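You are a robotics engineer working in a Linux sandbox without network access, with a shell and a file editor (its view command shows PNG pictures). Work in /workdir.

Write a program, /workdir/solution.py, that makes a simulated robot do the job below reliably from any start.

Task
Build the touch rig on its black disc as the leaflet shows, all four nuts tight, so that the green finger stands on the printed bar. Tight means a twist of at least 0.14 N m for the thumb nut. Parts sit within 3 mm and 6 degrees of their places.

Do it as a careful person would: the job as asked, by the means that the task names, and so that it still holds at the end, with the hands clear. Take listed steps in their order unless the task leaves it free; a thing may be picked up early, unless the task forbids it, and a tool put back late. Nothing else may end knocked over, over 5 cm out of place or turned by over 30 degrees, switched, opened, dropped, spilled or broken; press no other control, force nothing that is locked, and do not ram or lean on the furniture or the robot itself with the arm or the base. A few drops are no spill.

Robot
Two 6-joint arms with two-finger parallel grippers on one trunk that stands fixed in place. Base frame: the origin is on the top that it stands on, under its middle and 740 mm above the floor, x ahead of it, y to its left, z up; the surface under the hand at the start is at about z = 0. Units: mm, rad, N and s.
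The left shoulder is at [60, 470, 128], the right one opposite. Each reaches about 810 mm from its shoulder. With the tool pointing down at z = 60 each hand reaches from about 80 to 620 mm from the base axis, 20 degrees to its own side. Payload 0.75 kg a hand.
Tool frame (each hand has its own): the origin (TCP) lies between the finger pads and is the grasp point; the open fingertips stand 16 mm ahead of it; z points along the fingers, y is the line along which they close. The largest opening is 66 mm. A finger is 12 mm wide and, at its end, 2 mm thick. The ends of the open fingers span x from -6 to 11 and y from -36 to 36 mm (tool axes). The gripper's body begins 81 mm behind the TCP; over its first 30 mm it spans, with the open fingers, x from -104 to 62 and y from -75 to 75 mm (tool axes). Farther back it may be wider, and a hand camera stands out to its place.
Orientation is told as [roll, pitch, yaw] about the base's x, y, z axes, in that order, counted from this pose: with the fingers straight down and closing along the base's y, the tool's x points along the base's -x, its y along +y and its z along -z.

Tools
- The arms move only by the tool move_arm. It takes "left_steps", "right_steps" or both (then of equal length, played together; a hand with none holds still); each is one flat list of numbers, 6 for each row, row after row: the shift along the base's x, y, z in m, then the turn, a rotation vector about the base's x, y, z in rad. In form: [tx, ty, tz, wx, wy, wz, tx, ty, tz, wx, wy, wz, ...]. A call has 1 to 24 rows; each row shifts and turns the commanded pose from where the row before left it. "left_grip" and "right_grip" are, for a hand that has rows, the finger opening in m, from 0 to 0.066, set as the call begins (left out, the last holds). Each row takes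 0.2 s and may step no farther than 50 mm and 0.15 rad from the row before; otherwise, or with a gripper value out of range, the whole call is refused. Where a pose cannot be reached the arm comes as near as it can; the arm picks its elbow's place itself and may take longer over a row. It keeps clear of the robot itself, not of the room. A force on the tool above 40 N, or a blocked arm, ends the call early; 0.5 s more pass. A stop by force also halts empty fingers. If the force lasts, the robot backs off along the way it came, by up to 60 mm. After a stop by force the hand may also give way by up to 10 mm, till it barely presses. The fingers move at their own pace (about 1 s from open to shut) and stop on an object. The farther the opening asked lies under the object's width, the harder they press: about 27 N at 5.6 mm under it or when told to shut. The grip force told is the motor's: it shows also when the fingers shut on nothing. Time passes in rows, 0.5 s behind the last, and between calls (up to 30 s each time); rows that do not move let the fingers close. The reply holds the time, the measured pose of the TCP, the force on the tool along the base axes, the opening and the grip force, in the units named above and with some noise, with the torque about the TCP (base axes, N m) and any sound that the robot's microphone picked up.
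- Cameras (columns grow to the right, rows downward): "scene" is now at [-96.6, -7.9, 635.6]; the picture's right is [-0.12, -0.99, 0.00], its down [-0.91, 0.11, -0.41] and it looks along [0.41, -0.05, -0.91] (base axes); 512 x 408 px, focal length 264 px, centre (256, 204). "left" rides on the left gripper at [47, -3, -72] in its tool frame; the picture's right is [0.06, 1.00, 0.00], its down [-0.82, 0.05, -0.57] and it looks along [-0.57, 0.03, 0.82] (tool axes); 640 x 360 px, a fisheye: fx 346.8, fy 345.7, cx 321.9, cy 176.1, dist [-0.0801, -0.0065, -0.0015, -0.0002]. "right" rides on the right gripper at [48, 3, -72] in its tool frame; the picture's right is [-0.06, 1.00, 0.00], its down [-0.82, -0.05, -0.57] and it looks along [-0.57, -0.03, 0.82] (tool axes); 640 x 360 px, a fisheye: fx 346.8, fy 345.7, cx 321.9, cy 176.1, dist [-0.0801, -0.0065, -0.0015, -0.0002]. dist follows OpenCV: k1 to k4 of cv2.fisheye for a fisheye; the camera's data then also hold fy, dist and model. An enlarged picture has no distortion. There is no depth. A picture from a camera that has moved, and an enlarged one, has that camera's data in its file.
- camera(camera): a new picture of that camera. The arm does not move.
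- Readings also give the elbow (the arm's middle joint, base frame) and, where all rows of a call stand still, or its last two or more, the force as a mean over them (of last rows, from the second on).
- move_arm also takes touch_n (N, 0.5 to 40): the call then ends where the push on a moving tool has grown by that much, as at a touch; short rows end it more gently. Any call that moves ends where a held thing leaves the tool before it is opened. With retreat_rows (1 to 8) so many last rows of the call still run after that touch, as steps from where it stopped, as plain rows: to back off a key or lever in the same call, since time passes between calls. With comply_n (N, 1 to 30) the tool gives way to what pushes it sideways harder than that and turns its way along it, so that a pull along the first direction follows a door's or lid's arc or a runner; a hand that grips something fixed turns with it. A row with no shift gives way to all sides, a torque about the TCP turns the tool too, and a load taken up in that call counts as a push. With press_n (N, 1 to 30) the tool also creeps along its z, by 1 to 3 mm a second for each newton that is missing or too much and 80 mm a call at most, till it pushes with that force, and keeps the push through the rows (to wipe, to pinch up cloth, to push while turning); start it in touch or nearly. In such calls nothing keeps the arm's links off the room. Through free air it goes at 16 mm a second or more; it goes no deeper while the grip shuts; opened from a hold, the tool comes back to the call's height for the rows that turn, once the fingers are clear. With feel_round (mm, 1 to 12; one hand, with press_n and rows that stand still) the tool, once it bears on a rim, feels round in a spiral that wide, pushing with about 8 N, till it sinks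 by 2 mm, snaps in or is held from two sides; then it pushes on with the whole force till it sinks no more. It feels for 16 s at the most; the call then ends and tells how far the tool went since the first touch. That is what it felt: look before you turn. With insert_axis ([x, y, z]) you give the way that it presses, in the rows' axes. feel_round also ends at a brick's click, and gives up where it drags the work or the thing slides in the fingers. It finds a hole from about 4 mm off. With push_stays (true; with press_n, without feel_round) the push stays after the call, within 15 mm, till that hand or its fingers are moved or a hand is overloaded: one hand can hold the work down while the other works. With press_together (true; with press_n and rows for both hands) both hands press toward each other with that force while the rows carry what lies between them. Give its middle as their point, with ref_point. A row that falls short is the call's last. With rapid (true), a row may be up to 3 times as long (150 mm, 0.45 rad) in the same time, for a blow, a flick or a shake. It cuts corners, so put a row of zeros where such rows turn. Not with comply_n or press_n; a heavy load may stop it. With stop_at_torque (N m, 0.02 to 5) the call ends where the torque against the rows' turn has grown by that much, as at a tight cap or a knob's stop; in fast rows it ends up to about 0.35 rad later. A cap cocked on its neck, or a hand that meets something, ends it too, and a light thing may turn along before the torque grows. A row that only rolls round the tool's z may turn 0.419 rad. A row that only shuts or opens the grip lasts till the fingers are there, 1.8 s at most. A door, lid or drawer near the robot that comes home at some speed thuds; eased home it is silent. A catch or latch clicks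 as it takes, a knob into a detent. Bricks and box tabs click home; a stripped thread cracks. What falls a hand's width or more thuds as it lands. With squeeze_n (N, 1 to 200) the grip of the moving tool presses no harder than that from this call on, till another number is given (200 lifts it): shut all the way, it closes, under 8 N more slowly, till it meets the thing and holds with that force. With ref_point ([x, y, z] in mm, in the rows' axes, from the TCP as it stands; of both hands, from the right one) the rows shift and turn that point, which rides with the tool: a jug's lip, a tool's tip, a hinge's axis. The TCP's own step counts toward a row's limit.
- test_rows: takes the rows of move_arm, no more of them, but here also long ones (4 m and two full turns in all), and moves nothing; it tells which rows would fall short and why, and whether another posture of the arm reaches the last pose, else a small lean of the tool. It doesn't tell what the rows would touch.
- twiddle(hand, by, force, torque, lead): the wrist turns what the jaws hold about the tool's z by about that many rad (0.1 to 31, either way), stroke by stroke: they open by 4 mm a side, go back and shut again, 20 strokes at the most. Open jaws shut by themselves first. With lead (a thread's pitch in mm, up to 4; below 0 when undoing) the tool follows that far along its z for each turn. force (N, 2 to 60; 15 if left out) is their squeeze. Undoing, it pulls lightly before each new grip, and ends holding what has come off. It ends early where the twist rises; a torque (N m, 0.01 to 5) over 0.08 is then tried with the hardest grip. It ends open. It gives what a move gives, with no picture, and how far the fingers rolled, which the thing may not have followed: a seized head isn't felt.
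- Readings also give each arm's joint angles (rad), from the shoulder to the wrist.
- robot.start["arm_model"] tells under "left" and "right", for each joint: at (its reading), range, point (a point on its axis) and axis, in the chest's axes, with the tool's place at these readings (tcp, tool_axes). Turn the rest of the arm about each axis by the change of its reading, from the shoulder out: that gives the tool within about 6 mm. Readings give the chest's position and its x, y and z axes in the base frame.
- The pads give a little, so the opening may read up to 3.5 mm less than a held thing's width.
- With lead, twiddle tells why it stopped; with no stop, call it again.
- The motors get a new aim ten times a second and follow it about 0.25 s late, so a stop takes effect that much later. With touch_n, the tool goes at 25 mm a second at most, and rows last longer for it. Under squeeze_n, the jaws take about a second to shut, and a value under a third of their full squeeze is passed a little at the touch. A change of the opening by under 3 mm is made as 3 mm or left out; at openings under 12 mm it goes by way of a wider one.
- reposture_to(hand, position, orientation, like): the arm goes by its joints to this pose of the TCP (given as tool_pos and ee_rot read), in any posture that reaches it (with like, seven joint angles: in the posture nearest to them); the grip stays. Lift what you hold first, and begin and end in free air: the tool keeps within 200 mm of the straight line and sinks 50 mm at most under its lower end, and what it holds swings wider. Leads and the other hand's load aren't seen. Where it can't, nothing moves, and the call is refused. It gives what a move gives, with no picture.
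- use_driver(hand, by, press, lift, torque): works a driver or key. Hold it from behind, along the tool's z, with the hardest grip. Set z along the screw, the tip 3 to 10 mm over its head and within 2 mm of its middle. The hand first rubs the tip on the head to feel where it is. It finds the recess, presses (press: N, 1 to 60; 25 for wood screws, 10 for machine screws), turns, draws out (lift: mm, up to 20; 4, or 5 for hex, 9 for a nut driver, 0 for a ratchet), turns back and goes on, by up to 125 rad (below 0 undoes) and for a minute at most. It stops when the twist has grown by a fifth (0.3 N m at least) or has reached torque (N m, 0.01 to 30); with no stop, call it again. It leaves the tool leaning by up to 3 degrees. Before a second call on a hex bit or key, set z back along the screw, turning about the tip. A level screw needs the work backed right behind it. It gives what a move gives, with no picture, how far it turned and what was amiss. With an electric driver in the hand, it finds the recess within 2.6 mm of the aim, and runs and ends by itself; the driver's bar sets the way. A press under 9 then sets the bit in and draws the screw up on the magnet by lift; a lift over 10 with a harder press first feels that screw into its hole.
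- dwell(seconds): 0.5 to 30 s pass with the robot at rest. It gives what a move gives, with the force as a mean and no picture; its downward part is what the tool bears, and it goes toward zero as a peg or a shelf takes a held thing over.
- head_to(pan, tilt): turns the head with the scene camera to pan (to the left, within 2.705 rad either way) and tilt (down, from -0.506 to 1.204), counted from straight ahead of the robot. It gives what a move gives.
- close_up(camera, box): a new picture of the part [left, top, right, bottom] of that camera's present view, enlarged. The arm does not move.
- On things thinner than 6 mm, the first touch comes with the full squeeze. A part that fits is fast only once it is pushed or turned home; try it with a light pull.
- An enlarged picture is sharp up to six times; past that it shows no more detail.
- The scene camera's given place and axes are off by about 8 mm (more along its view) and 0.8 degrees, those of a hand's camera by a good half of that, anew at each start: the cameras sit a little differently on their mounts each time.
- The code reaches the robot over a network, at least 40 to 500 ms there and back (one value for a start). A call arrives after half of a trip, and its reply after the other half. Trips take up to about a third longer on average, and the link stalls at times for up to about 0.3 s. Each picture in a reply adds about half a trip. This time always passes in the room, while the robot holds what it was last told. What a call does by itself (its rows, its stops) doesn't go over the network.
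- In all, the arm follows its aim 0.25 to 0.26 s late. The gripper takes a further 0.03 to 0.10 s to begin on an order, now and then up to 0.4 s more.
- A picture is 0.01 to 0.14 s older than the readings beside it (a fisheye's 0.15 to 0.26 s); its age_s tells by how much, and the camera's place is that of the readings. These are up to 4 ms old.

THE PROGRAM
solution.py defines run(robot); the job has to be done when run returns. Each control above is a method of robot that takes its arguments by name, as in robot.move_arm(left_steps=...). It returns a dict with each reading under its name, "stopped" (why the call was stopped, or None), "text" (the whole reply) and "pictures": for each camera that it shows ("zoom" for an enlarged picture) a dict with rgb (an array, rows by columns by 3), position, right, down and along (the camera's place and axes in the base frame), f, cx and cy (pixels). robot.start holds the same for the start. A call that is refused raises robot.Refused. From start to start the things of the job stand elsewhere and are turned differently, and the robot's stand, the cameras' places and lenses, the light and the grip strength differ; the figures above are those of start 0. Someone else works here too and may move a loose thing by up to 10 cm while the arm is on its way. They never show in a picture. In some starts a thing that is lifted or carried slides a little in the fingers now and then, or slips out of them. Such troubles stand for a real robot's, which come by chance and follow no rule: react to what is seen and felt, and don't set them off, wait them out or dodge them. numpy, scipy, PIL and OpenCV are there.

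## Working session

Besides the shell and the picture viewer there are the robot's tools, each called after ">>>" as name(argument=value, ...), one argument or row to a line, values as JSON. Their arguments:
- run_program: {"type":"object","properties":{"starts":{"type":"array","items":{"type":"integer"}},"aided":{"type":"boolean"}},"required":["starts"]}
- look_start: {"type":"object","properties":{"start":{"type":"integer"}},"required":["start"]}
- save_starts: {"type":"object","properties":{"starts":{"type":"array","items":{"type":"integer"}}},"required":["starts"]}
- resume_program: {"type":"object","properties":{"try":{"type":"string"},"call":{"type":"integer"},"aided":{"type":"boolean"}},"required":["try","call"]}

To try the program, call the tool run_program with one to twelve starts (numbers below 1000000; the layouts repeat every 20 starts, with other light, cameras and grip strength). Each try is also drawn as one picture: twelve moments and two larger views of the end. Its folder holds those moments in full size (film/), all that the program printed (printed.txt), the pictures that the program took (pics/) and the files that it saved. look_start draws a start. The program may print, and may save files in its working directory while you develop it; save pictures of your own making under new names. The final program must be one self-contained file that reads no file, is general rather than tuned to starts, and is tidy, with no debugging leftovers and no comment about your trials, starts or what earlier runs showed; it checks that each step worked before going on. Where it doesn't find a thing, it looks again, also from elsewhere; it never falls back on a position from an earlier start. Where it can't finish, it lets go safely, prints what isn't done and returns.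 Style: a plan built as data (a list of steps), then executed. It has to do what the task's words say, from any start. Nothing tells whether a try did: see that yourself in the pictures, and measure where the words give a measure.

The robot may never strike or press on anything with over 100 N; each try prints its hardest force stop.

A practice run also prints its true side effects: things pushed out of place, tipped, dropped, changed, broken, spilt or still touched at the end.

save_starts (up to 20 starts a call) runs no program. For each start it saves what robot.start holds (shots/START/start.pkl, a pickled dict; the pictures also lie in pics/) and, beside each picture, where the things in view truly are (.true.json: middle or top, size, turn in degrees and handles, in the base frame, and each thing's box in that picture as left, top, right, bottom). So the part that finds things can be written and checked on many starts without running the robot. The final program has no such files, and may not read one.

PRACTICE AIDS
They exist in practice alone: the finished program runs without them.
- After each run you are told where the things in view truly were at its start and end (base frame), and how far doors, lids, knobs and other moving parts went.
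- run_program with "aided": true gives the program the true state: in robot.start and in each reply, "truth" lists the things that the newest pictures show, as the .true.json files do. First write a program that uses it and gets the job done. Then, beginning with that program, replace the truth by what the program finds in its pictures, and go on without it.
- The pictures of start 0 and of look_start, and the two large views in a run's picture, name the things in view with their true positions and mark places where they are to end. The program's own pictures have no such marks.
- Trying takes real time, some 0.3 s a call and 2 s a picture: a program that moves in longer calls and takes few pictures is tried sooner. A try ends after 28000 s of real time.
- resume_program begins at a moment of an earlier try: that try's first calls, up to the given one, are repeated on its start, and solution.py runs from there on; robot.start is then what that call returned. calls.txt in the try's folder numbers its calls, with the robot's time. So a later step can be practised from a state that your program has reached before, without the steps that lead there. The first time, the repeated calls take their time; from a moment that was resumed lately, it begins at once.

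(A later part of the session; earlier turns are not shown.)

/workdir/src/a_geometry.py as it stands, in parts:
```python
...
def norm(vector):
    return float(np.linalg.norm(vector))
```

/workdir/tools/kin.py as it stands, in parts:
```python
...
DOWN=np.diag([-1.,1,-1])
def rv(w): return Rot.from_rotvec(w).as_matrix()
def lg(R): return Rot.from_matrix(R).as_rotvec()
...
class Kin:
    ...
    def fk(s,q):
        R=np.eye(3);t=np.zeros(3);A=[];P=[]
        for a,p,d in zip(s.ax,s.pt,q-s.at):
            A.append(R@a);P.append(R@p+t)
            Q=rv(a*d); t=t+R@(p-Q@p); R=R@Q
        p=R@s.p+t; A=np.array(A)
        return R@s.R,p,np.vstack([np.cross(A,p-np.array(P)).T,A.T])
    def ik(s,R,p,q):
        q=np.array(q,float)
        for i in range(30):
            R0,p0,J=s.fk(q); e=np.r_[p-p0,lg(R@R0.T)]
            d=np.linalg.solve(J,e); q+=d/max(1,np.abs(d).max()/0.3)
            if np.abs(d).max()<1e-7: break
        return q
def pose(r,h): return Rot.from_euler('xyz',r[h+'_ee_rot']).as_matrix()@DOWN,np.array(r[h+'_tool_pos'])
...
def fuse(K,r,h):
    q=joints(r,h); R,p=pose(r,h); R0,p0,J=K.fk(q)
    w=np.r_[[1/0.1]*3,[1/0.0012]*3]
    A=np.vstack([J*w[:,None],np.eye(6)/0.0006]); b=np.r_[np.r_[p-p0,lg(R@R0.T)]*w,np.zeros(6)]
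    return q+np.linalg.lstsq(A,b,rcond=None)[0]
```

```bash
cd /workdir && python3 - <<'E'
import pickle,sys; sys.path.insert(0,'tools')
from kin import *
def show(d,s,h):
    S=pickle.load(open(f'shots/{s}/start.pkl','rb')); L=pickle.load(open(d+'/log.pkl','rb'))
    K=Kin(S,h); Rc,pc=pose(S,h); E=[]
    for x in L:
        n,k,r=x[:3]
        if h+'_tool_pos' not in r: continue
        pc0=pc
        for row in np.reshape(k.get(h+'_steps',[]),(-1,6)): pc=pc+row[:3]*1000; Rc=rv(row[3:])@Rc
        p=np.array(r[h+'_tool_pos']); rad=p[:2]-[60,470 if h=='left' else -470]; rad/=np.linalg.norm(rad); e=pc-p; m=pc-pc0
        E.append([e[:2]@rad,e[1]*rad[0]-e[0]*rad[1],e[2],m[:2]@rad,m[1]*rad[0]-m[0]*rad[1],m[2]])
    E=np.array(E); print(d,h)
    for j,n in enumerate('rtz'): print(n,' '.join('%.1f'%x for x in E[:50,j]))
    return E
for s in (0,1,2): show(f'runs/006_start{s}',s,'left')
show('runs/006_start1',1,'right');show('runs/006_start2',2,'right')
show('runs/005_start0',0,'left');show('runs/005_start0',0,'right')
E=show('runs/004_start0',0,'left')
for j in (3,4,5): print(' '.join('%.0f'%x for x in E[:50,j]))
E
```

```text
runs/006_start0 left
r 5.2 3.5 2.9 1.9 2.6 2.1 1.9 1.6 1.9 1.7 1.3 1.0 1.7 1.4 2.2 2.2 2.7 3.0 2.8 3.1 2.1 2.4 2.6 1.4 1.9 2.0 2.2 1.8 1.9 0.6 1.1 1.3 2.3 1.3 1.7 1.2 1.4 0.9 0.6 0.3 0.1 1.1 0.8 0.3 0.2 0.1 1.0 0.6 0.9
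t -1.4 -1.0 -1.0 -0.9 -0.5 -0.8 -0.3 -0.2 -0.1 -0.1 -0.1 -0.1 -0.2 -0.3 0.0 0.1 -0.1 -0.0 -0.1 -0.2 -0.1 -0.1 -0.1 -0.0 -0.0 0.2 0.0 0.1 -0.1 0.3 0.2 0.2 0.2 -0.6 -0.6 -0.6 -0.6 -0.5 -0.5 -0.5 -0.3 -0.3 -0.3 -0.5 -0.3 -0.1 -0.0 0.1 -0.2
z -5.0 -5.5 -6.0 -5.5 -5.4 -6.0 -5.6 -5.6 -5.0 -5.5 -6.0 -6.3 -3.5 -4.0 -3.9 -3.8 -3.3 -2.8 -3.5 -2.9 -3.8 -3.3 -3.1 -2.5 -1.7 -2.1 -2.9 -2.9 -2.9 -2.6 -1.9 -1.3 -0.9 0.3 0.9 0.3 -0.2 -0.9 -1.3 -1.6 -2.1 -0.5 -1.0 -0.9 -1.0 -1.4 1.1 0.5 0.8
runs/006_start1 left
r 5.4 4.2 3.2 2.4 2.0 1.4 0.9 1.3 1.0 0.9 1.1 1.6 1.1 0.7 0.2 1.2 1.7 1.5 1.8 2.1 2.4 2.0 2.2 1.6 1.9 1.7 1.8 1.7 1.3 1.6 1.4 1.6 0.0 0.8 1.2 1.0 0.3 0.3 0.1 -0.1 0.4 -0.0 1.3 1.7 1.4 1.0 0.7 0.5 0.1
t -2.5 -1.5 -1.2 -0.8 -0.8 -0.6 -0.6 -0.7 -0.8 -0.8 -0.8 -0.7 -0.6 -0.6 -0.7 -0.7 -0.6 -0.7 -0.5 -0.4 -0.3 -0.5 -0.3 0.4 0.5 0.5 0.2 0.3 0.4 0.4 0.2 0.2 0.1 0.0 0.0 0.3 0.3 0.1 0.1 0.1 0.2 0.2 0.2 0.1 0.1 0.1 0.2 0.1 0.2
z -2.6 -3.0 -3.5 -3.1 -3.6 -3.5 -3.9 -3.4 -3.7 -3.7 -2.2 -2.0 -2.5 -3.0 -3.5 -2.9 -2.4 -2.9 -3.2 -2.7 -2.2 -2.5 -1.9 -1.3 -0.6 -1.4 -2.0 -3.4 -3.5 -2.9 -3.1 -2.5 -1.6 -1.0 -0.8 -1.5 -2.1 -1.2 -0.6 0.0 1.6 1.0 2.8 2.6 1.9 1.3 0.9 0.4 -0.2
runs/006_start2 left
r 3.4 1.7 1.2 1.7 1.3 1.0 1.3 1.0 1.9 1.6 1.4 1.3 1.0 1.3 1.8 2.3 2.9 3.2 3.7 3.3 2.4 3.2 3.7 3.9 4.2 4.3 3.9 3.4 3.1 3.4 3.5 3.5 3.8 3.4 3.6 3.1 1.9 1.5 1.1 0.9 2.5 1.7 1.1 1.1 0.9 0.6 0.7 1.8 1.0
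t -1.2 -1.2 -0.9 -0.5 -0.4 -0.5 -0.0 -0.0 -0.2 -0.6 -1.0 -0.5 -0.6 -0.4 -0.7 -0.7 -0.6 -0.4 -0.5 -0.4 -0.4 -0.4 -0.4 -0.3 -0.3 -0.3 -0.4 -0.2 -0.1 -0.2 -0.0 0.1 0.1 -0.5 -0.2 -0.1 0.1 0.1 0.1 0.2 0.4 0.4 0.3 -0.2 -0.1 -0.1 -0.0 0.3 0.4
z -6.5 -6.7 -7.0 -5.6 -6.0 -4.9 -5.5 -6.0 -4.2 -4.6 -4.6 -5.0 -5.3 -5.1 -2.3 -1.4 -0.9 -1.9 -1.9 -3.5 -3.0 -2.3 -2.0 -1.6 -1.1 -0.7 -1.2 -2.1 -2.5 -2.0 -2.0 -1.5 -1.0 -0.9 -0.3 -1.0 -1.5 -2.1 -2.6 -3.0 -3.3 -3.7 -2.8 -3.2 -3.7 -4.1 -3.5 -3.2 -2.9
runs/006_start1 right
r 5.1 4.1 3.0 2.3 2.0 2.3 2.7 2.2 2.0 1.5 1.2 0.9 1.1 0.7 1.5 2.7 2.1 2.3 2.6 2.8 1.9 2.2 2.5 2.5 1.8 2.1 2.5 1.5 1.3 1.7 1.9 2.2 0.9 1.3 1.7 1.4 0.9 0.5 0.2 -0.1 0.9 0.5 0.2 0.5 0.1 -0.1 0.0 0.7 1.2
t 0.0 -1.2 -1.1 -0.7 -0.3 0.2 0.4 -0.1 0.2 0.5 1.0 1.2 -0.2 0.2 0.7 -0.0 -0.2 -0.6 -1.0 -0.2 0.3 -0.6 -0.9 -1.3 -1.4 -1.6 -0.6 0.2 -0.3 -0.1 -0.5 -0.9 -1.0 -0.8 -1.2 -1.1 -0.9 -1.5 -1.3 -1.1 -0.9 -0.5 -0.1 -0.9 -0.5 -0.1 0.4 0.7 -0.4
z -0.1 -0.4 -0.2 -0.5 -0.6 -0.8 -1.0 -1.3 -1.4 -1.5 -1.6 -1.7 -1.6 -1.6 -1.7 -2.0 -2.1 -2.1 -2.1 -2.0 -2.1 -2.2 -2.3 -2.4 -2.3 -2.3 -2.5 -2.6 -2.4 -2.4 -2.1 -2.1 -2.4 -2.3 -2.3 -2.3 -2.3 -2.2 -2.1 -2.1 -1.9 -1.9 -1.9 -2.0 -1.9 -1.9 -1.7 -1.8 -1.8
runs/006_start2 right
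r 4.1 3.1 2.4 2.1 1.5 1.3 1.2 1.2 2.0 2.1 1.9 1.4 0.9 0.6 0.2 0.6 1.0 1.4 1.7 2.3 2.5 2.7 2.3 2.6 2.9 3.1 1.8 2.2 2.5 2.8 1.4 1.8 2.1 2.4 2.1 1.6 1.2 0.7 0.2 0.2 -0.2 -0.4 0.8 0.4 0.0 -0.4 -0.2 1.0 0.7
t 2.3 1.3 1.3 1.4 1.2 1.6 1.8 0.6 0.9 1.1 1.3 1.1 1.2 0.3 0.7 0.3 0.4 0.0 -0.4 -0.0 -0.4 0.6 -0.1 -0.5 -0.9 -1.2 -0.2 -0.5 -0.9 -1.2 -0.0 -0.4 -0.7 -1.1 0.2 0.4 0.8 1.2 -0.1 0.3 0.4 1.0 0.3 0.6 0.8 1.2 0.8 1.0 0.8
z -2.5 -2.1 -2.0 -1.9 -1.8 -1.9 -2.0 -2.0 -1.8 -2.0 -2.4 -2.4 -2.4 -2.3 -2.3 -2.4 -2.4 -2.4 -2.5 -2.3 -2.3 -2.7 -2.6 -2.6 -2.6 -2.7 -2.8 -2.8 -2.8 -2.8 -2.9 -2.8 -2.9 -2.9 -3.0 -3.0 -3.1 -3.1 -3.0 -3.0 -3.0 -2.9 -2.9 -2.9 -2.9 -2.9 -2.9 -2.8 -2.7
runs/005_start0 left
r 4.9 4.5 4.3 4.2 4.0 3.9 3.6 3.5 3.4 3.4 3.3 3.2 3.1 3.0 2.9 2.7 2.6 2.6 2.9 2.9 3.0 2.5 2.2 1.8 2.2 2.2 2.4 2.4 2.0 1.9 1.7 1.6 1.5 1.4 1.4 1.2 0.2 0.1 -0.1 0.9 1.1 0.6 1.3 1.0 1.2 1.0 1.1 1.2 1.3 1.7
t -1.5 -1.0 -0.8 -0.8 -0.7 -0.7 -0.5 -0.5 -0.5 -0.5 -0.4 -0.4 -0.4 -0.2 -0.2 -0.0 0.0 0.0 -0.2 -0.1 -0.1 -0.1 -0.1 -0.0 0.0 -0.1 -0.2 -0.1 -0.1 -0.1 -0.0 -0.1 -0.0 -0.1 -0.1 -0.2 0.0 -0.1 -0.2 -0.1 -0.1 -0.2 -0.3 -0.3 -0.1 -0.2 -0.0 -0.1 -0.1 -0.0
z -5.3 -5.3 -5.2 -5.2 -5.2 -5.2 -5.0 -5.0 -5.0 -4.9 -4.9 -4.8 -4.7 -4.4 -4.0 -3.8 -3.5 -1.5 -0.9 -0.5 -0.5 -2.4 -3.1 -3.6 -2.1 -2.0 -1.3 -2.8 -3.2 -3.4 -3.5 -3.6 -3.7 -3.9 -4.0 -5.9 -7.3 -7.3 -6.8 -3.4 -2.3 -2.6 -0.4 -1.9 -2.3 -0.6 -0.3 -0.1 0.1 0.2
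runs/005_start0 right
r 2.5 1.6 1.3 1.1 1.1 0.9 0.7 0.5 0.4 0.3 0.3 0.2 0.1 -0.4 -0.6 -0.7 -0.8 -0.6 0.9 1.0 0.7 1.1 0.8 0.4 0.6 0.6 1.0 1.1 1.2 1.0 0.9 0.8 0.8 0.8 0.8 0.8 -0.6 -0.6 -1.2 -0.7 -0.4 -0.2 0.4 0.8 0.8 0.3 0.1 0.1 0.2 0.3
t 0.0 -1.0 -1.0 -1.0 -1.0 -1.0 -1.1 -1.1 -1.3 -1.3 -1.3 -1.3 -1.3 -1.2 -1.2 -1.3 -1.3 -1.3 -1.3 -1.2 -0.7 0.0 -0.2 -0.2 -0.3 -0.0 -0.3 -0.1 -0.1 -0.0 -0.1 -0.0 -0.0 0.1 0.1 0.1 0.1 0.1 -0.1 -0.1 -0.2 -0.1 -0.3 -0.5 -0.3 -0.3 -0.2 -0.3 -0.2 -0.3
z -3.3 -3.2 -3.4 -3.6 -4.0 -4.1 -4.2 -4.2 -4.3 -4.3 -4.3 -4.4 -4.4 -4.2 -4.1 -4.0 -3.9 -1.9 -0.2 0.2 1.1 1.8 2.4 2.3 2.4 2.4 3.4 3.4 3.5 3.2 2.9 2.7 2.5 2.0 1.8 -0.3 -1.3 -2.1 -2.6 -3.5 -3.2 -3.4 -2.9 -3.0 -3.0 -4.3 -5.2 -5.0 -4.8 -4.7
runs/004_start0 left
r -0.5 3.7 4.6 4.8 5.0 4.7 4.9 5.0 4.4 3.9 3.8 3.5 3.2 2.9 2.7 2.6 3.5 3.4 3.7 4.0 4.3 4.3 3.1 3.2 3.1 2.9 2.6 3.2 4.3 5.2 4.3 5.3 4.8 5.3 5.1 4.5 4.7 4.2 3.1 2.1 1.3 1.6 1.8 2.4 2.7 3.3 3.2 3.3 3.3 3.3
t -1.5 -1.6 -0.8 0.0 0.8 0.9 0.7 1.6 0.0 -0.9 -1.7 -1.4 -1.4 -1.3 -1.1 -1.5 -2.0 -1.5 -0.6 0.5 1.4 2.2 1.7 1.7 1.1 0.7 0.5 0.5 0.2 -0.2 -0.4 -0.8 -0.9 -1.3 -1.6 -1.3 -1.2 -1.2 -0.8 -0.5 -0.2 0.1 0.1 0.0 0.0 0.1 0.1 0.1 0.2 0.1
z -5.3 10.5 12.2 12.0 11.8 11.0 10.3 10.0 9.5 9.1 9.2 9.1 8.7 8.9 9.0 8.8 10.6 10.5 10.3 10.2 10.0 9.4 8.9 10.7 11.8 13.7 14.0 13.3 13.2 12.8 9.8 9.3 7.4 5.5 3.2 0.9 -0.4 -3.4 -3.5 -3.4 -3.1 -0.6 0.9 1.7 2.5 3.3 4.1 5.1 4.0 2.9
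67 -0 0 0 0 0 0 0 -0 -0 -0 -0 -0 -0 -0 -0 -0 -0 0 0 0 0 -1 -1 -1 -1 -1 -1 1 1 1 1 1 1 1 1 1 1 -1 -1 -1 -1 0 0 0 0 0 0 0 0
-159 -2 1 1 1 1 1 1 -1 -1 -1 -1 -1 -1 -1 -1 -1 -1 1 1 1 1 0 0 0 0 0 0 -0 -0 -0 -0 -0 -0 -0 -0 -0 -0 0 0 0 0 0 0 0 0 0 0 0 0
-13 -115 0 0 0 0 0 0 0 0 0 0 0 0 0 0 0 0 0 0 0 0 0 0 0 0 0 0 0 0 0 0 0 0 0 0 0 0 0 0 0 0 1 1 1 1 1 1 -1 -1
```

```bash
cd /workdir && cp tools/kin.py solution.py && cat >> solution.py <<'E'
import pickle
LOG=[]
def run(robot):
    H=('left','right'); st={'r':robot.start}
    K={h:Kin(robot.start,h) for h in H}
    rng=np.random.default_rng(int(robot.start['left_tool_pos'][1]*10))
    play={h:np.zeros(6) for h in H}
    def step(G,tag,D,n=1,hold=0):
        k={}; Q={}
        for h in H:
            q=fuse(K[h],st['r'],h); g=K[h].ik(DOWN,G[h],q); d=g-q
            new=play[h]+(np.sign(d)*D-play[h])*np.clip(np.abs(d)/0.003,0,1)
            R0,p0,_=K[h].fk(q+play[h]); R1,p1,_=K[h].fk(g+new)
            k[h+'_steps']=list(np.r_[(p1-p0)/1000,lg(R1@R0.T)]/n)*n+[0]*6*hold; Q[h]=(q,g,new,play[h])
        r=st['r']=robot.move_arm(**k)
        for h in H:
            q1=fuse(K[h],r,h); q,g,new,old=Q[h]
            play[h]=np.where(np.abs(q1-q)>0.004,np.sign(q1-q)*D,np.clip(g+new-q1,-D,D))
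            LOG.append((h,tag,q,g,new-old,q1,K[h].fk(q1)[1]-G[h],r[h+'_force'],r['time_s']))
    for rep in range(9):
        mode=rep%3
        D=np.array([[0]*6,[1,8,4,2,2,1],[1,8,4,2,2,1]][mode])*1e-3; n=[1,1,3][mode]
        G={'left':np.array([200,60,60.])+rng.uniform(-25,25,3),'right':np.array([200,-200,100.])+rng.uniform(-25,25,3)}
        def up(z): return {h:G[h]+[0,0,z] for h in H}
        step(up(70),(mode,'go'),D,10 if rep==0 else 4)
        step(up(22),(mode,'a0'),D,3); step(up(12),(mode,'a1'),D,n); step(up(6),(mode,'a2'),D,n)
        for h in H: G[h]=G[h]+np.r_[rng.uniform(-2,2,2),0]
        for i,z in enumerate((4,2,2,2,2,0,-2,-7)): step(up(z),(mode,'b%d'%i),D,n)
    pickle.dump(LOG,open('log.pkl','wb'))
E
```

```text
(no output)
```

>>> run_program(
  starts=[0,1,2],
  aided=true,
)

```text
start 0: the program ran to its end; ended at 122 s after 108 calls; force stops 0; side effects: none; picture: runs/009_start0/film.png
truly, at the start (base frame, mm): rig base disc middle [214.0, -42.0, 23.0], turned -84.0 degrees; spacer middle [56.0, 276.0, 13.0], turned -85.0 degrees; spacer middle [59.0, 230.0, 13.0], turned -85.0 degrees; spacer middle [63.0, 184.0, 13.0], turned -85.0 degrees; spacer middle [67.0, 138.0, 13.0], turned -85.0 degrees; lower plate middle [183.0, 245.0, 18.0], turned -85.0 degrees; load cell middle [190.0, 149.0, 25.0], turned -85.0 degrees; upper plate middle [95.0, -244.0, 18.0], turned -90.0 degrees; printed bar middle [175.0, -244.0, 21.0], turned -90.0 degrees; locating pin middle [241.0, -194.0, 22.0], turned -90.0 degrees; locating pin middle [241.0, -232.0, 22.0], turned -90.0 degrees; locating pin middle [241.0, -270.0, 22.0], turned -90.0 degrees; locating pin middle [241.0, -308.0, 22.0], turned -90.0 degrees;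 collared post middle [239.0, -366.0, 67.0], turned -90.0 degrees; finger arm middle [103.0, -354.0, 17.0], turned -90.0 degrees; test finger middle [185.0, -354.0, 40.0], turned -90.0 degrees
truly, at the end (base frame, mm): rig base disc middle [214.0, -42.0, 23.0], turned -84.0 degrees; spacer middle [56.0, 276.0, 13.0], turned -85.0 degrees; spacer middle [59.0, 230.0, 13.0], turned -85.0 degrees; spacer middle [63.0, 184.0, 13.0], turned -85.0 degrees; spacer middle [67.0, 138.0, 13.0], turned -85.0 degrees; lower plate middle [183.0, 245.0, 18.0], turned -85.0 degrees; load cell middle [190.0, 149.0, 25.0], turned -85.0 degrees; upper plate middle [95.0, -244.0, 18.0], turned -90.0 degrees; printed bar middle [175.0, -244.0, 21.0], turned -90.0 degrees; locating pin middle [241.0, -194.0, 22.0], turned -90.0 degrees; locating pin middle [241.0, -232.0, 22.0], turned -90.0 degrees; locating pin middle [241.0, -270.0, 22.0], turned -90.0 degrees; locating pin middle [241.0, -308.0, 22.0], turned -90.0 degrees; collared post middle [239.0, -366.0, 67.0], turned -90.0 degrees; finger arm middle [103.0, -354.0, 17.0], turned -90.0 degrees; test finger middle [185.0, -354.0, 40.0], turned -90.0 degrees

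start 1: the program ran to its end; ended at 120 s after 108 calls; force stops 0; side effects: none; picture: runs/009_start1/film.png
truly, at the start (base frame, mm): rig base disc middle [176.0, -11.0, 23.0], turned -83.0 degrees; spacer middle [26.0, 295.0, 13.0], turned -87.0 degrees; spacer middle [29.0, 249.0, 13.0], turned -87.0 degrees; spacer middle [32.0, 203.0, 13.0], turned -87.0 degrees; spacer middle [34.0, 157.0, 13.0], turned -87.0 degrees; lower plate middle [152.0, 261.0, 18.0], turned -87.0 degrees; load cell middle [158.0, 165.0, 25.0], turned -87.0 degrees; upper plate middle [52.0, -245.0, 18.0], turned -91.0 degrees; printed bar middle [132.0, -246.0, 21.0], turned -91.0 degrees; locating pin middle [198.0, -197.0, 22.0], turned -91.0 degrees; locating pin middle [198.0, -235.0, 22.0], turned -91.0 degrees; collared post middle [194.0, -369.0, 67.0], turned -91.0 degrees; finger arm middle [58.0, -356.0, 17.0], turned -91.0 degrees; test finger middle [140.0, -356.0, 40.0], turned -91.0 degrees; thumb nut middle [76.0, 298.0, 14.0], turned -87.0 degrees; thumb nut middle [79.0, 252.0, 14.0], turned -87.0 degrees
truly, at the end (base frame, mm): rig base disc middle [175.0, -10.0, 23.0], turned -83.0 degrees; spacer middle [26.0, 295.0, 13.0], turned -87.0 degrees; spacer middle [29.0, 249.0, 13.0], turned -87.0 degrees; spacer middle [32.0, 203.0, 13.0], turned -87.0 degrees; spacer middle [34.0, 157.0, 13.0], turned -87.0 degrees; lower plate middle [152.0, 261.0, 18.0], turned -87.0 degrees; load cell middle [158.0, 165.0, 25.0], turned -87.0 degrees; upper plate middle [52.0, -245.0, 18.0], turned -91.0 degrees; printed bar middle [132.0, -246.0, 21.0], turned -91.0 degrees; locating pin middle [198.0, -197.0, 22.0], turned -91.0 degrees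; locating pin middle [198.0, -235.0, 22.0], turned -91.0 degrees; locating pin middle [197.0, -273.0, 22.0], turned -91.0 degrees; locating pin middle [197.0, -311.0, 22.0], turned -91.0 degrees; collared post middle [194.0, -369.0, 67.0], turned -91.0 degrees; finger arm middle [58.0, -356.0, 17.0], turned -91.0 degrees; test finger middle [140.0, -356.0, 40.0], turned -91.0 degrees

start 2: the program ran to its end; ended at 114 s after 108 calls; force stops 1, the hardest at 40 N; side effects: none; picture: runs/009_start2/film.png
truly, at the start (base frame, mm): rig base disc middle [197.0, -33.0, 23.0], turned -84.0 degrees; spacer middle [89.0, 279.0, 13.0], turned -87.0 degrees; spacer middle [91.0, 233.0, 13.0], turned -87.0 degrees; spacer middle [93.0, 187.0, 13.0], turned -87.0 degrees; spacer middle [95.0, 141.0, 13.0], turned -87.0 degrees; lower plate middle [215.0, 244.0, 18.0], turned -87.0 degrees; load cell middle [219.0, 148.0, 25.0], turned -87.0 degrees; upper plate middle [72.0, -242.0, 18.0], turned -90.0 degrees; printed bar middle [152.0, -242.0, 21.0], turned -90.0 degrees; locating pin middle [218.0, -192.0, 22.0], turned -90.0 degrees; locating pin middle [218.0, -230.0, 22.0], turned -90.0 degrees; locating pin middle [218.0, -268.0, 22.0], turned -90.0 degrees; locating pin middle [218.0, -306.0, 22.0], turned -90.0 degrees; collared post middle [216.0, -364.0, 67.0], turned -90.0 degrees; finger arm middle [80.0, -352.0, 17.0], turned -90.0 degrees; test finger middle [162.0, -352.0, 40.0], turned -90.0 degrees
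truly, at the end (base frame, mm): rig base disc middle [197.0, -33.0, 23.0], turned -84.0 degrees; spacer middle [89.0, 279.0, 13.0], turned -87.0 degrees; spacer middle [91.0, 233.0, 13.0], turned -87.0 degrees; spacer middle [93.0, 187.0, 13.0], turned -87.0 degrees; spacer middle [95.0, 141.0, 13.0], turned -87.0 degrees; lower plate middle [215.0, 244.0, 18.0], turned -87.0 degrees; load cell middle [219.0, 148.0, 25.0], turned -87.0 degrees; upper plate middle [72.0, -242.0, 18.0], turned -90.0 degrees; printed bar middle [152.0, -242.0, 21.0], turned -90.0 degrees; locating pin middle [218.0, -192.0, 22.0], turned -90.0 degrees; locating pin middle [218.0, -230.0, 22.0], turned -90.0 degrees; locating pin middle [218.0, -268.0, 22.0], turned -90.0 degrees; collared post middle [216.0, -364.0, 67.0], turned -90.0 degrees; finger arm middle [80.0, -352.0, 17.0], turned -90.0 degrees; test finger middle [162.0, -352.0, 40.0], turned -90.0 degrees; thumb nut middle [139.0, 281.0, 14.0], turned -87.0 degrees
```

```bash
cd /workdir && cat > tools/a6.py <<'E'
import pickle,sys,glob,numpy as np
np.set_printoptions(precision=2,suppress=True,linewidth=200)
E={}
for d in glob.glob('runs/%s_start*'%sys.argv[1]):
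    for h,tag,q,g,b,q1,e,F,t in pickle.load(open(d+'/log.pkl','rb')):
        rad=np.array([140,-410.]) if h=='left' else np.array([140,270.]); rad/=np.linalg.norm(rad)
        if F[2]<12: E.setdefault(tag,[]).append(np.r_[e[:2]@rad,e[1]*rad[0]-e[0]*rad[1],e[2],(q1-g)*1e3])
for t in sorted(E):
    e=np.array(E[t]); print(t,len(e),'mean',e[:,:3].mean(0),'sd',e[:,:3].std(0),'xy med %.2f p90 %.2f'%tuple(np.percentile(np.hypot(e[:,0],e[:,1]),[50,90])),np.sqrt((e[:,3:]**2).mean(0)).round(1))
E
python3 tools/a6.py 009
```

```text
(0, 'a0') 18 mean [ 2.27 -0.05  9.05] sd [1.68 0.89 4.  ] xy med 2.57 p90 4.36 [ 4.8 19.9 14.8  5.  11.   6.5]
(0, 'a1') 18 mean [ 0.45 -0.24  2.75] sd [0.53 1.11 4.04] xy med 1.30 p90 1.88 [ 3.2 12.7  3.4  2.4  5.   3.7]
(0, 'a2') 18 mean [-0.48 -0.09 -0.53] sd [0.64 0.83 0.95] xy med 0.95 p90 1.96 [3.  3.6 3.8 2.6 4.2 4.7]
(0, 'b0') 18 mean [-0.51  0.04 -1.24] sd [1.1  0.81 1.28] xy med 1.06 p90 2.24 [2.2 3.4 4.2 2.5 3.3 4.4]
(0, 'b1') 18 mean [-0.49  0.31 -0.78] sd [0.62 0.68 1.  ] xy med 0.84 p90 1.73 [1.8 2.5 3.1 2.7 4.1 3.1]
(0, 'b2') 18 mean [-0.41  0.18 -1.22] sd [0.57 0.78 0.9 ] xy med 0.88 p90 1.46 [2.8 2.7 3.5 2.2 3.5 5.7]
(0, 'b3') 18 mean [-0.38  0.2  -1.37] sd [0.77 0.65 0.79] xy med 0.87 p90 1.69 [2.2 2.9 2.9 2.5 3.3 3.9]
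(0, 'b4') 18 mean [-0.53 -0.04 -1.32] sd [0.89 0.64 0.95] xy med 0.94 p90 1.81 [1.8 3.1 3.1 2.7 3.8 3.4]
(0, 'b5') 18 mean [ 0.   -0.19  0.71] sd [0.86 0.66 0.88] xy med 0.98 p90 1.39 [1.5 1.4 3.8 2.5 5.4 2.7]
(0, 'b6') 18 mean [ 1.37 -0.25  1.95] sd [1.23 0.57 0.84] xy med 1.31 p90 3.55 [1.2 2.5 5.2 2.4 5.  4. ]
(0, 'b7') 18 mean [ 0.98 -0.03  2.35] sd [1.1  0.49 1.96] xy med 1.27 p90 2.51 [1.4 7.  4.4 2.1 5.2 3.1]
(0, 'go') 18 mean [-1.79 -0.01 -5.69] sd [1.77 1.45 5.61] xy med 2.26 p90 4.33 [ 3.7 17.6  9.9  5.3 10.1  5.8]
(1, 'a0') 18 mean [ 0.47 -0.02  7.47] sd [1.28 0.92 2.71] xy med 0.97 p90 2.68 [ 2.6 17.1  8.7  2.2 10.3  4.5]
(1, 'a1') 18 mean [-0.18 -0.23  1.44] sd [0.58 0.74 3.1 ] xy med 0.93 p90 1.42 [2.9 9.4 4.5 2.6 5.  4.6]
(1, 'a2') 18 mean [ 0.02 -0.18  0.1 ] sd [0.57 0.66 0.86] xy med 0.66 p90 1.34 [1.2 3.1 4.  3.  5.4 3.2]
(1, 'b0') 17 mean [-0.52  0.19 -1.2 ] sd [0.72 0.63 0.83] xy med 0.82 p90 1.67 [1.7 3.8 3.8 3.  2.8 4.4]
(1, 'b1') 17 mean [-0.36 -0.02 -0.65] sd [0.42 0.62 0.58] xy med 0.83 p90 1.31 [2.3 2.5 1.1 3.2 2.8 5.4]
(1, 'b2') 17 mean [ 0.04  0.13 -0.87] sd [0.69 0.6  0.59] xy med 0.74 p90 1.33 [2.1 2.9 3.  2.3 3.9 3.3]
(1, 'b3') 17 mean [-0.18 -0.05 -0.91] sd [0.63 0.56 0.53] xy med 0.72 p90 1.35 [2.6 2.9 2.5 3.2 3.2 5. ]
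(1, 'b4') 18 mean [-0.34 -0.01 -0.59] sd [0.72 0.7  1.58] xy med 0.85 p90 1.62 [1.3 3.8 2.  2.2 3.4 3.4]
(1, 'b5') 18 mean [0.12 0.16 1.11] sd [0.91 0.36 1.84] xy med 0.76 p90 1.58 [2.  4.1 3.3 3.2 4.2 4.1]
(1, 'b6') 17 mean [0.4  0.16 1.05] sd [1.02 0.59 1.24] xy med 1.22 p90 1.74 [1.5 3.7 2.9 2.2 3.  2.7]
(1, 'b7') 17 mean [ 0.14 -0.03  1.35] sd [0.82 0.71 1.64] xy med 1.01 p90 1.55 [1.7 5.5 2.9 2.4 2.9 3.1]
(1, 'go') 18 mean [ -1.42   0.33 -11.93] sd [1.27 1.31 3.86] xy med 2.31 p90 3.12 [ 4.  23.9 13.7  2.4  9.8  5.3]
(2, 'a0') 18 mean [0.26 0.28 7.18] sd [1.38 0.99 2.85] xy med 1.82 p90 2.16 [ 3.1 18.7  7.7  2.   7.6  4.5]
(2, 'a1') 18 mean [-0.16 -0.    1.33] sd [0.61 0.91 2.33] xy med 0.94 p90 1.65 [2.6 9.8 6.  1.9 6.4 4.1]
(2, 'a2') 18 mean [-0.05 -0.38 -0.12] sd [0.62 0.74 1.1 ] xy med 0.81 p90 1.49 [2.1 2.7 2.8 2.2 3.5 2.7]
(2, 'b0') 18 mean [-0.3  -0.14 -0.68] sd [1.   0.72 0.89] xy med 1.12 p90 1.78 [1.9 2.7 4.2 2.4 4.1 3.2]
(2, 'b1') 18 mean [-0.19  0.1  -0.24] sd [0.47 0.59 0.57] xy med 0.65 p90 1.02 [1.2 2.1 2.  2.  2.6 2.7]
(2, 'b2') 18 mean [-0.03 -0.11 -0.94] sd [0.81 0.5  0.71] xy med 0.77 p90 1.42 [1.3 2.  3.1 2.1 4.1 3.3]
(2, 'b3') 18 mean [-0.38 -0.08 -0.84] sd [1.09 0.5  0.71] xy med 1.24 p90 1.79 [1.3 2.1 3.  2.9 2.8 2.9]
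(2, 'b4') 18 mean [-0.21  0.1  -0.52] sd [0.5  0.54 0.48] xy med 0.72 p90 1.09 [1.2 1.9 1.6 2.2 2.2 3.5]
(2, 'b5') 18 mean [0.65 0.12 0.94] sd [0.65 0.56 0.55] xy med 0.91 p90 1.55 [1.6 1.6 2.7 1.8 3.5 3.1]
(2, 'b6') 18 mean [ 0.33 -0.07  0.71] sd [0.71 0.73 0.78] xy med 0.94 p90 1.65 [1.6 2.9 2.5 2.4 2.9 3.9]
(2, 'b7') 18 mean [-0.08 -0.15  1.05] sd [0.75 0.68 1.76] xy med 0.78 p90 1.32 [1.1 5.2 2.6 3.2 3.3 3.2]
(2, 'go') 18 mean [-0.17  0.19 -9.18] sd [1.98 1.33 6.64] xy med 2.08 p90 3.30 [ 4.4 22.8 14.6  1.9 11.7  5.4]
```

```bash
cd /workdir && python3 - <<'E'
import pickle,sys,glob,numpy as np
np.set_printoptions(precision=1,suppress=True,linewidth=200,formatter={'float':lambda x:'%5.1f'%x,'int':lambda x:'%4d'%x})
L=pickle.load(open('runs/009_start0/log.pkl','rb'))
I=lambda v:np.round(v*1e3).astype(int)
for h,tag,q,g,b,q1,e,F,t in L:
    if h=='right' and tag[0]==0: print(tag[1],'%.1f'%t,I(g-q+b),I(q1-q),e)
E
```

```text
go 2.6 [1063  -94  264    2 -178 1066] [1071 -103  261   -9 -159 1078] [ -1.7  -2.9   3.4]
a0 4.0 [  -8   61  116   11 -186  -12] [   5   63  104    1 -186    4] [  0.2   4.4   2.9]
a1 4.8 [ -13   13   33   10  -35  -16] [ -21   12   34   14  -36  -28] [  1.5  -0.9   0.1]
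a2 5.8 [   8   10   11   -4  -21   12] [  -1   10   13    1  -23    0] [  1.5  -1.1  -0.3]
b0 6.7 [  12   -3    9   -5   -6   14] [  15    0   12   -6   -9   19] [ -1.0  -0.2  -1.6]
b1 7.7 [  -3    1    1    1   -4   -5] [   1    0    0   -1    0    0] [ -1.1  -0.3   0.2]
b2 8.6 [  -4    1    0    2   -4   -5] [   0    0    1    0   -1    0] [ -1.0  -0.5   0.0]
b3 9.5 [  -4    1   -1    3   -4   -5] [  -7    1    3    5  -10   -9] [  0.4  -0.2  -0.9]
b4 10.5 [   3    0   -3   -3    6    4] [   0    0    0    0    0    0] [  0.4  -0.2  -1.0]
b5 11.5 [   3    3    0   -3   -1    4] [   2    0    0   -4   -2    4] [  0.8   0.1   0.9]
b6 12.4 [   1    6    4    1   -6    0] [   4    3    0   -2   -1    5] [  0.2   0.4   2.0]
b7 13.3 [  -2   12   13    4  -23   -5] [   1   14    9    6  -17   -3] [ -1.0   0.9   0.4]
go 42.9 [  24 -139 -232   -8  356   25] [  22 -106 -223   -5  350   18] [  1.0   0.6  -9.2]
a0 44.2 [   3   13  120   -1 -158    6] [   6    0  107   -3 -147    8] [  0.2   1.5   7.8]
a1 45.3 [  -3   24   36    3  -45   -2] [  -2    5   36    2  -45    0] [  0.1   0.1   6.2]
a2 46.3 [  -1   27   14    1  -20   -2] [   0   23   15    2  -23   -1] [ -0.2   0.2   0.6]
b0 47.2 [   2    6    3   -1   -4    1] [   1    5    1    0   -2    1] [ -0.2   0.0   0.8]
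b1 48.2 [   0    4    6   -1   -9   -1] [   0    1    9    0  -10    0] [ -0.4  -0.9  -0.2]
b2 49.1 [   0    3   -3   -1    1    0] [   1    1    1   -1    0    0] [ -0.6  -1.0  -0.6]
b3 50.0 [   0    2   -4    0    1    0] [   0    5    0    0   -1    0] [ -0.6  -0.8  -2.1]
b4 50.9 [   0   -3   -4    0    1    0] [   0    2   -4   -1    2    0] [ -0.3  -0.2  -1.7]
b5 51.8 [  -1   -3    4    1   -8   -1] [  -1    1   -1    0   -5    0] [  0.6   0.9   0.4]
b6 52.7 [   0   -1    9    1   -9    0] [   0    0    3    0   -7    0] [  0.9   1.4   1.6]
b7 53.6 [   0    6   17    1  -19    0] [   0    1   21    0  -23    0] [  0.2  -0.4   0.7]
go 83.0 [ -49  -43 -207   -1  238  -47] [ -46  -12 -193    1  224  -45] [ -0.8   0.3 -10.5]
a0 84.3 [  -2   32   97   -1 -151   -1] [  -4    0   86   -2 -144   -2] [  2.0   2.0  13.7]
a1 85.3 [   2   48   31    1  -42    1] [   0   54   26    0  -41   -1] [  1.2   0.8  -0.8]
a2 86.2 [   2    3   16    1  -21    2] [  -1    4   14    2  -18    0] [  0.6  -0.2   0.4]
b0 87.2 [  10    5    3   -1   -9   10] [   7    3    4    0   -9    5] [  0.6  -0.7   0.3]
b1 88.1 [   3    5    3   -1   -8    5] [   5    2    5    0   -7    3] [ -0.9  -0.4   0.2]
b2 89.1 [  -1    2   -2   -1   -1    2] [   7    5   -1   -5   -3   21] [ -1.8   0.7  -1.4]
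b3 90.1 [  -9   -3   -2    5    3  -19] [  -4    1    0    4   -2  -17] [ -1.0   0.7  -1.7]
b4 91.0 [  -4   -4   -2    1    5   -2] [  -5    0    0   -1    4   -5] [ -0.1  -0.9  -1.7]
b5 91.9 [   0    0    1    1   -6    3] [  -2    0    0    4    0    0] [ -0.0  -1.1   0.2]
b6 92.8 [   3    3    4   -3  -13    3] [   0    0    6    0  -20    0] [  0.7   0.6   0.5]
b7 93.7 [   3   12    7   -3  -11    3] [   2    0    4   -7   -3    7] [  0.7  -0.3   4.5]
```

```bash
cd /workdir && python3 - <<'E'
import pickle,sys; sys.path.insert(0,'tools')
from kin import *
for s in (1,2):
    S=pickle.load(open(f'shots/{s}/start.pkl','rb')); L=pickle.load(open(f'runs/006_start{s}/log.pkl','rb'))
    h='right';K=Kin(S,h)
    Q=np.array([fuse(K,r,h) for n,k,r,t in L])*1e3; Q-=np.round(Q[0],-2)
    for j in (0,3,4,5): print(j,' '.join('%3.0f'%x for x in Q[:,j]))
    R=np.array([r[h+'_ee_rot'] for n,k,r,t in L])*1e3
    for j in range(3): print('e',' '.join('%3.0f'%x for x in R[:,j]))
    print('t',' '.join('%3.0f'%x for x in np.diff([0]+[r['time_s']*10 for n,k,r,t in L])))
    h='left';K=Kin(S,h)
    Q=np.array([fuse(K,r,h) for n,k,r,t in L])*1e3; Q-=np.round(Q[0],-2)
    for j in range(6): print(j,' '.join('%3.0f'%x for x in Q[:,j]))
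print(L[5][2]['text'])
E
```

```text
0   8  15  15  15  15  15  15  11  10  10  10  12  10  10  10  11  10  10  10   6  10  12  12  12  12  12   6   8   9   9   9  10  10  10  10  10  11  15  15  15  16  16  16  14  14  14  14  13  12
3 -10 -12 -10 -10 -10 -10 -10   1   3   3   3   2  12  12  12  13  12  12  12  12   2   2   2   2   0  -0  -0 -10 -10 -13 -13 -14 -14 -17 -17 -17 -17 -17 -17 -16 -16 -16 -16  -7  -7  -7  -7  -6   3
4 -25 -25 -23 -23 -21 -18 -12 -12 -11 -10  -9  -9  -5  -5   1   5   1   1   1   0  -7  -7  -7  -7 -13 -13 -14 -20 -24 -23 -25 -25 -32 -32 -33 -33 -33 -33 -32 -32 -25 -25 -25 -21 -21 -21 -19 -14  -9
5  14  17  17  17  17  17  17  12  10  10  10  12  10  10  10   8  10  10   8   7  14  15  15  15  15  15  10  15  15  15  14  14  14  15  15  17  17  21  21  21  21  21  21  17  17  17  17  17  14
e -12 -12 -14 -14 -14 -17 -21 -16 -16 -16 -16 -17 -16 -16 -21 -24 -21 -21 -21 -21 -17 -17 -17 -17 -12 -12 -12 -11  -7  -9  -9  -9  -1  -3  -3  -3  -3  -3  -3  -3 -11 -11 -11  -9  -9 -10 -12 -18 -18
e  -7  -7  -5  -5  -5  -3  -1   9  11  11  11  11  21  21  24  24  23  23  23  23  11   9   9   9   5   5   5  -7  -9 -10 -10 -10 -16 -17 -17 -17 -17 -17 -17 -17 -14 -14 -14  -4  -4  -4  -2   2  11
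e  -3   0   0   0   0   0   0  -2  -2  -2  -2  -2  -2  -2  -2  -2  -2  -2  -2  -3  -5  -3  -3  -3  -3  -3  -5  -6  -5  -4  -4  -4  -2  -2  -2  -4  -4  -2  -2  -2  -2  -2  -2  -2  -4  -4  -3  -4  -3
t  26   9   9  11   9   9   9   9   8   9   9   8   9   9  10   8  10   9   9   9   9  10   9   9   9   9   9   9  11   9  11   8   9   9   9   8  10   8   9   9   9   8   9   9   9   9   9   9   8
0 -37 -35 -35 -33 -33 -33 -32 -32 -32 -32 -32 -31 -31 -31 -31 -31 -31 -31 -31 -31 -31 -31 -31 -30 -30 -30 -31 -31 -31 -31 -31 -31 -31 -31 -31 -31 -31 -31 -31 -31 -31 -31 -31 -31 -31 -31 -31 -31 -31
1 -45 -43 -43 -38 -38 -36 -36 -36 -35 -35 -35 -34 -34 -34 -34 -34 -33 -33 -32 -32 -31 -30 -29 -29 -29 -28 -28 -28 -27 -27 -27 -27 -26 -26 -26 -26 -26 -26 -25 -26 -26 -26 -26 -26 -26 -26 -26 -26 -26
2  14  12  11   6   6   5   5   9   9  11  18  19  19  19  19  19  17  13   9   9   7   2   2   0   0  -5 -10 -16 -19 -19 -23 -23 -23 -23 -25 -25 -26 -21 -17 -12  -5  -5   4   5   4   4   5   5   5
3  -3  -3  -3  -5  -5  -5  -6  -7  -7  -7  -7  -9  -9  -9  -9  -9  -9  -9  -9  -9  -9  -9  -9  -6  -6  -7  -5  -5  -5  -5  -5  -5  -7  -7  -7  -7  -7  -5  -5  -5  -5  -7  -5  -7  -7  -7  -7  -7  -7
4 -26 -27 -29 -25 -25 -26 -26 -26 -26 -27 -29 -26 -26 -26 -27 -23 -21 -21 -17 -17 -17 -15 -15 -19 -19 -17 -13 -10 -10 -11 -10 -11 -22 -19 -17 -16 -17 -20 -23 -26 -29 -29 -29 -26 -26 -26 -26 -24 -24
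5 -40 -36 -36 -35 -35 -33 -33 -33 -33 -33 -33 -33 -33 -33 -33 -33 -31 -31 -31 -31 -31 -31 -31 -31 -31 -31 -31 -31 -31 -31 -31 -31 -31 -31 -31 -31 -31 -31 -31 -31 -31 -31 -31 -31 -31 -31 -31 -31 -31
0  -2   5   7   7   9   9  10   7   7   8  10  11  11   8   8   8   7   8   9   7   7  10  12  12  12  12  12  11  11  11  10  10  10  10  11  11  11  11  12  10  11  10  10  10  10  10   8   7   8
3  -9 -10 -10  -9  -9  -9  -9   2   2   2   2   3   5  14  14  14  14  12  11   9   9  -0  -2  -2  -2  -2  -9  -9  -9  -9 -17 -17 -17 -17 -27 -26 -26 -25 -19 -16 -16 -16 -10 -10  -9  -9  -2   1   2
4 -20 -22 -23 -22 -23 -21 -18 -17 -11  -7  -6  -5  -5  -4  -4  -4  -4  -4  -4  -4  -4  -4  -7  -9  -9  -9 -16 -18 -18 -18 -26 -26 -26 -26 -30 -30 -30 -30 -30 -29 -28 -28 -19 -19 -19 -19 -18  -9  -9
5   0   5   7   7   7   7  10   7   7   7   8  14  14  10  10  10   8  10  10  10  10  14  14  14  14  14  14  14  14  14  14  14  14  14  15  15  15  15  14  12  12  12  10  10  10  10   8   7   8
e  -9  -9  -9  -9  -9 -11 -12  -9 -16 -17 -17 -18 -18 -14 -16 -16 -16 -16 -16 -16 -16 -21 -18 -16 -16 -16 -12 -12 -10 -10  -7  -7  -7  -5  -7  -7  -5  -5  -4  -3  -3  -3 -11 -11 -10 -10  -9 -14 -14
e  -7  -7  -7  -7  -7  -5  -4   5   8  10  10  12  12  21  21  21  21  19  19  17  17   9   7   5   5   5  -5  -5  -5  -5 -16 -16 -16 -16 -26 -26 -26 -26 -19 -16 -16 -16  -7  -7  -5  -5   2   7   7
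e  -1   1   1   1   3   3   0   0  -2   0   0  -4  -4  -5  -5  -5  -5  -3  -3  -5  -5  -4  -4  -4  -4  -4  -2  -2  -2  -2   0   0   0   0   0   0   0   0   0   0   2   2   0   0   0   0   0   0   0
t  26   8   8   9   8   8   8   8   9   8   9   9   8   8   9   9   8   8   8   9   9   9   8   8   8   9   8   8   9   8   8   8   8   9   8   8  10   8   8   8  10   8   8   9   9   8   8  10   9
0 -35 -35 -34 -33 -32 -32 -32 -33 -32 -32 -32 -32 -32 -32 -32 -32 -32 -32 -32 -32 -32 -32 -32 -32 -32 -32 -33 -32 -32 -32 -33 -32 -32 -32 -31 -31 -31 -31 -31 -31 -31 -31 -31 -31 -30 -30 -30 -30 -30
1 -43 -42 -41 -42 -41 -41 -42 -42 -41 -41 -41 -40 -40 -40 -40 -39 -39 -39 -40 -39 -39 -39 -38 -39 -38 -38 -38 -37 -38 -37 -37 -36 -36 -36 -36 -36 -36 -36 -36 -36 -36 -35 -35 -35 -35 -35 -35 -35 -35
2  -3  -4  -3   4   4   9  10  10  17  17  19  19  20  23  33  34  33  28  26  18  17  18  16  16  15  14  11   4   1   0  -3  -3  -4  -6  -6  -7  -7  -7  -7  -5  -5  -5   0   0   2   2   5   9  11
3  -3  -3  -3  -3  -5  -6  -3  -3  -5  -7  -9  -7  -7  -7  -7  -7  -7  -7  -7  -6  -5  -5  -7  -5  -5  -5  -5  -5  -5  -5  -3  -3  -3  -7  -7  -7  -7  -7  -7  -7  -5  -5  -5  -9  -9  -9  -9  -7  -7
4 -17 -23 -24 -27 -27 -31 -29 -29 -30 -29 -30 -29 -28 -28 -33 -34 -33 -27 -26 -21 -27 -26 -24 -24 -23 -24 -24 -22 -23 -22 -20 -22 -22 -25 -25 -26 -29 -29 -29 -29 -20 -22 -27 -27 -26 -26 -27 -22 -26
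5 -35 -33 -33 -33 -31 -31 -31 -31 -31 -31 -31 -31 -31 -31 -31 -31 -31 -31 -31 -31 -31 -31 -31 -31 -31 -31 -31 -31 -31 -31 -31 -31 -31 -31 -31 -31 -31 -31 -31 -31 -31 -31 -31 -31 -31 -31 -31 -31 -31
time_s: 6.7
left_tool_pos: [213.6, -17.0, 151.9]
left_ee_rot: [-0.003, -0.009, 0.002]
left_force: [1.9, -7.7, 5.2]
left_ft_torque: [0.32, 0.19, -0.01]
left_gripper_width: 66.0
left_grip_force: 0.2
left_joint angles: [1.269, 0.559, 0.0, 1.009, -0.005, 1.569, 1.269]
left_elbow: [121.9, 270.1, 351.1]
right_tool_pos: [173.2, -246.8, 171.9]
right_ee_rot: [-0.011, -0.005, 0.003]
right_force: [-0.7, -2.1, -2.1]
right_ft_torque: [0.28, -0.22, 0.06]
right_gripper_width: 66.0
right_grip_force: 0.1
right_joint angles: [1.11, -0.335, 0.0, 2.105, -0.009, 1.379, 1.107]
right_elbow: [41.0, -508.0, 431.1]
left joints allow a turn about the tool's z of: [4.189, -1.745]
right joints allow a turn about the tool's z of: [1.92, -4.014]
chest position: [-0.1, -0.0, 128.1]
chest axes: [[1.0, 0.0, 0.0], [0.0, 1.0, 0.0], [0.0, 0.0, 1.0]]
head pan, tilt: [-0.099, 1.044]
```

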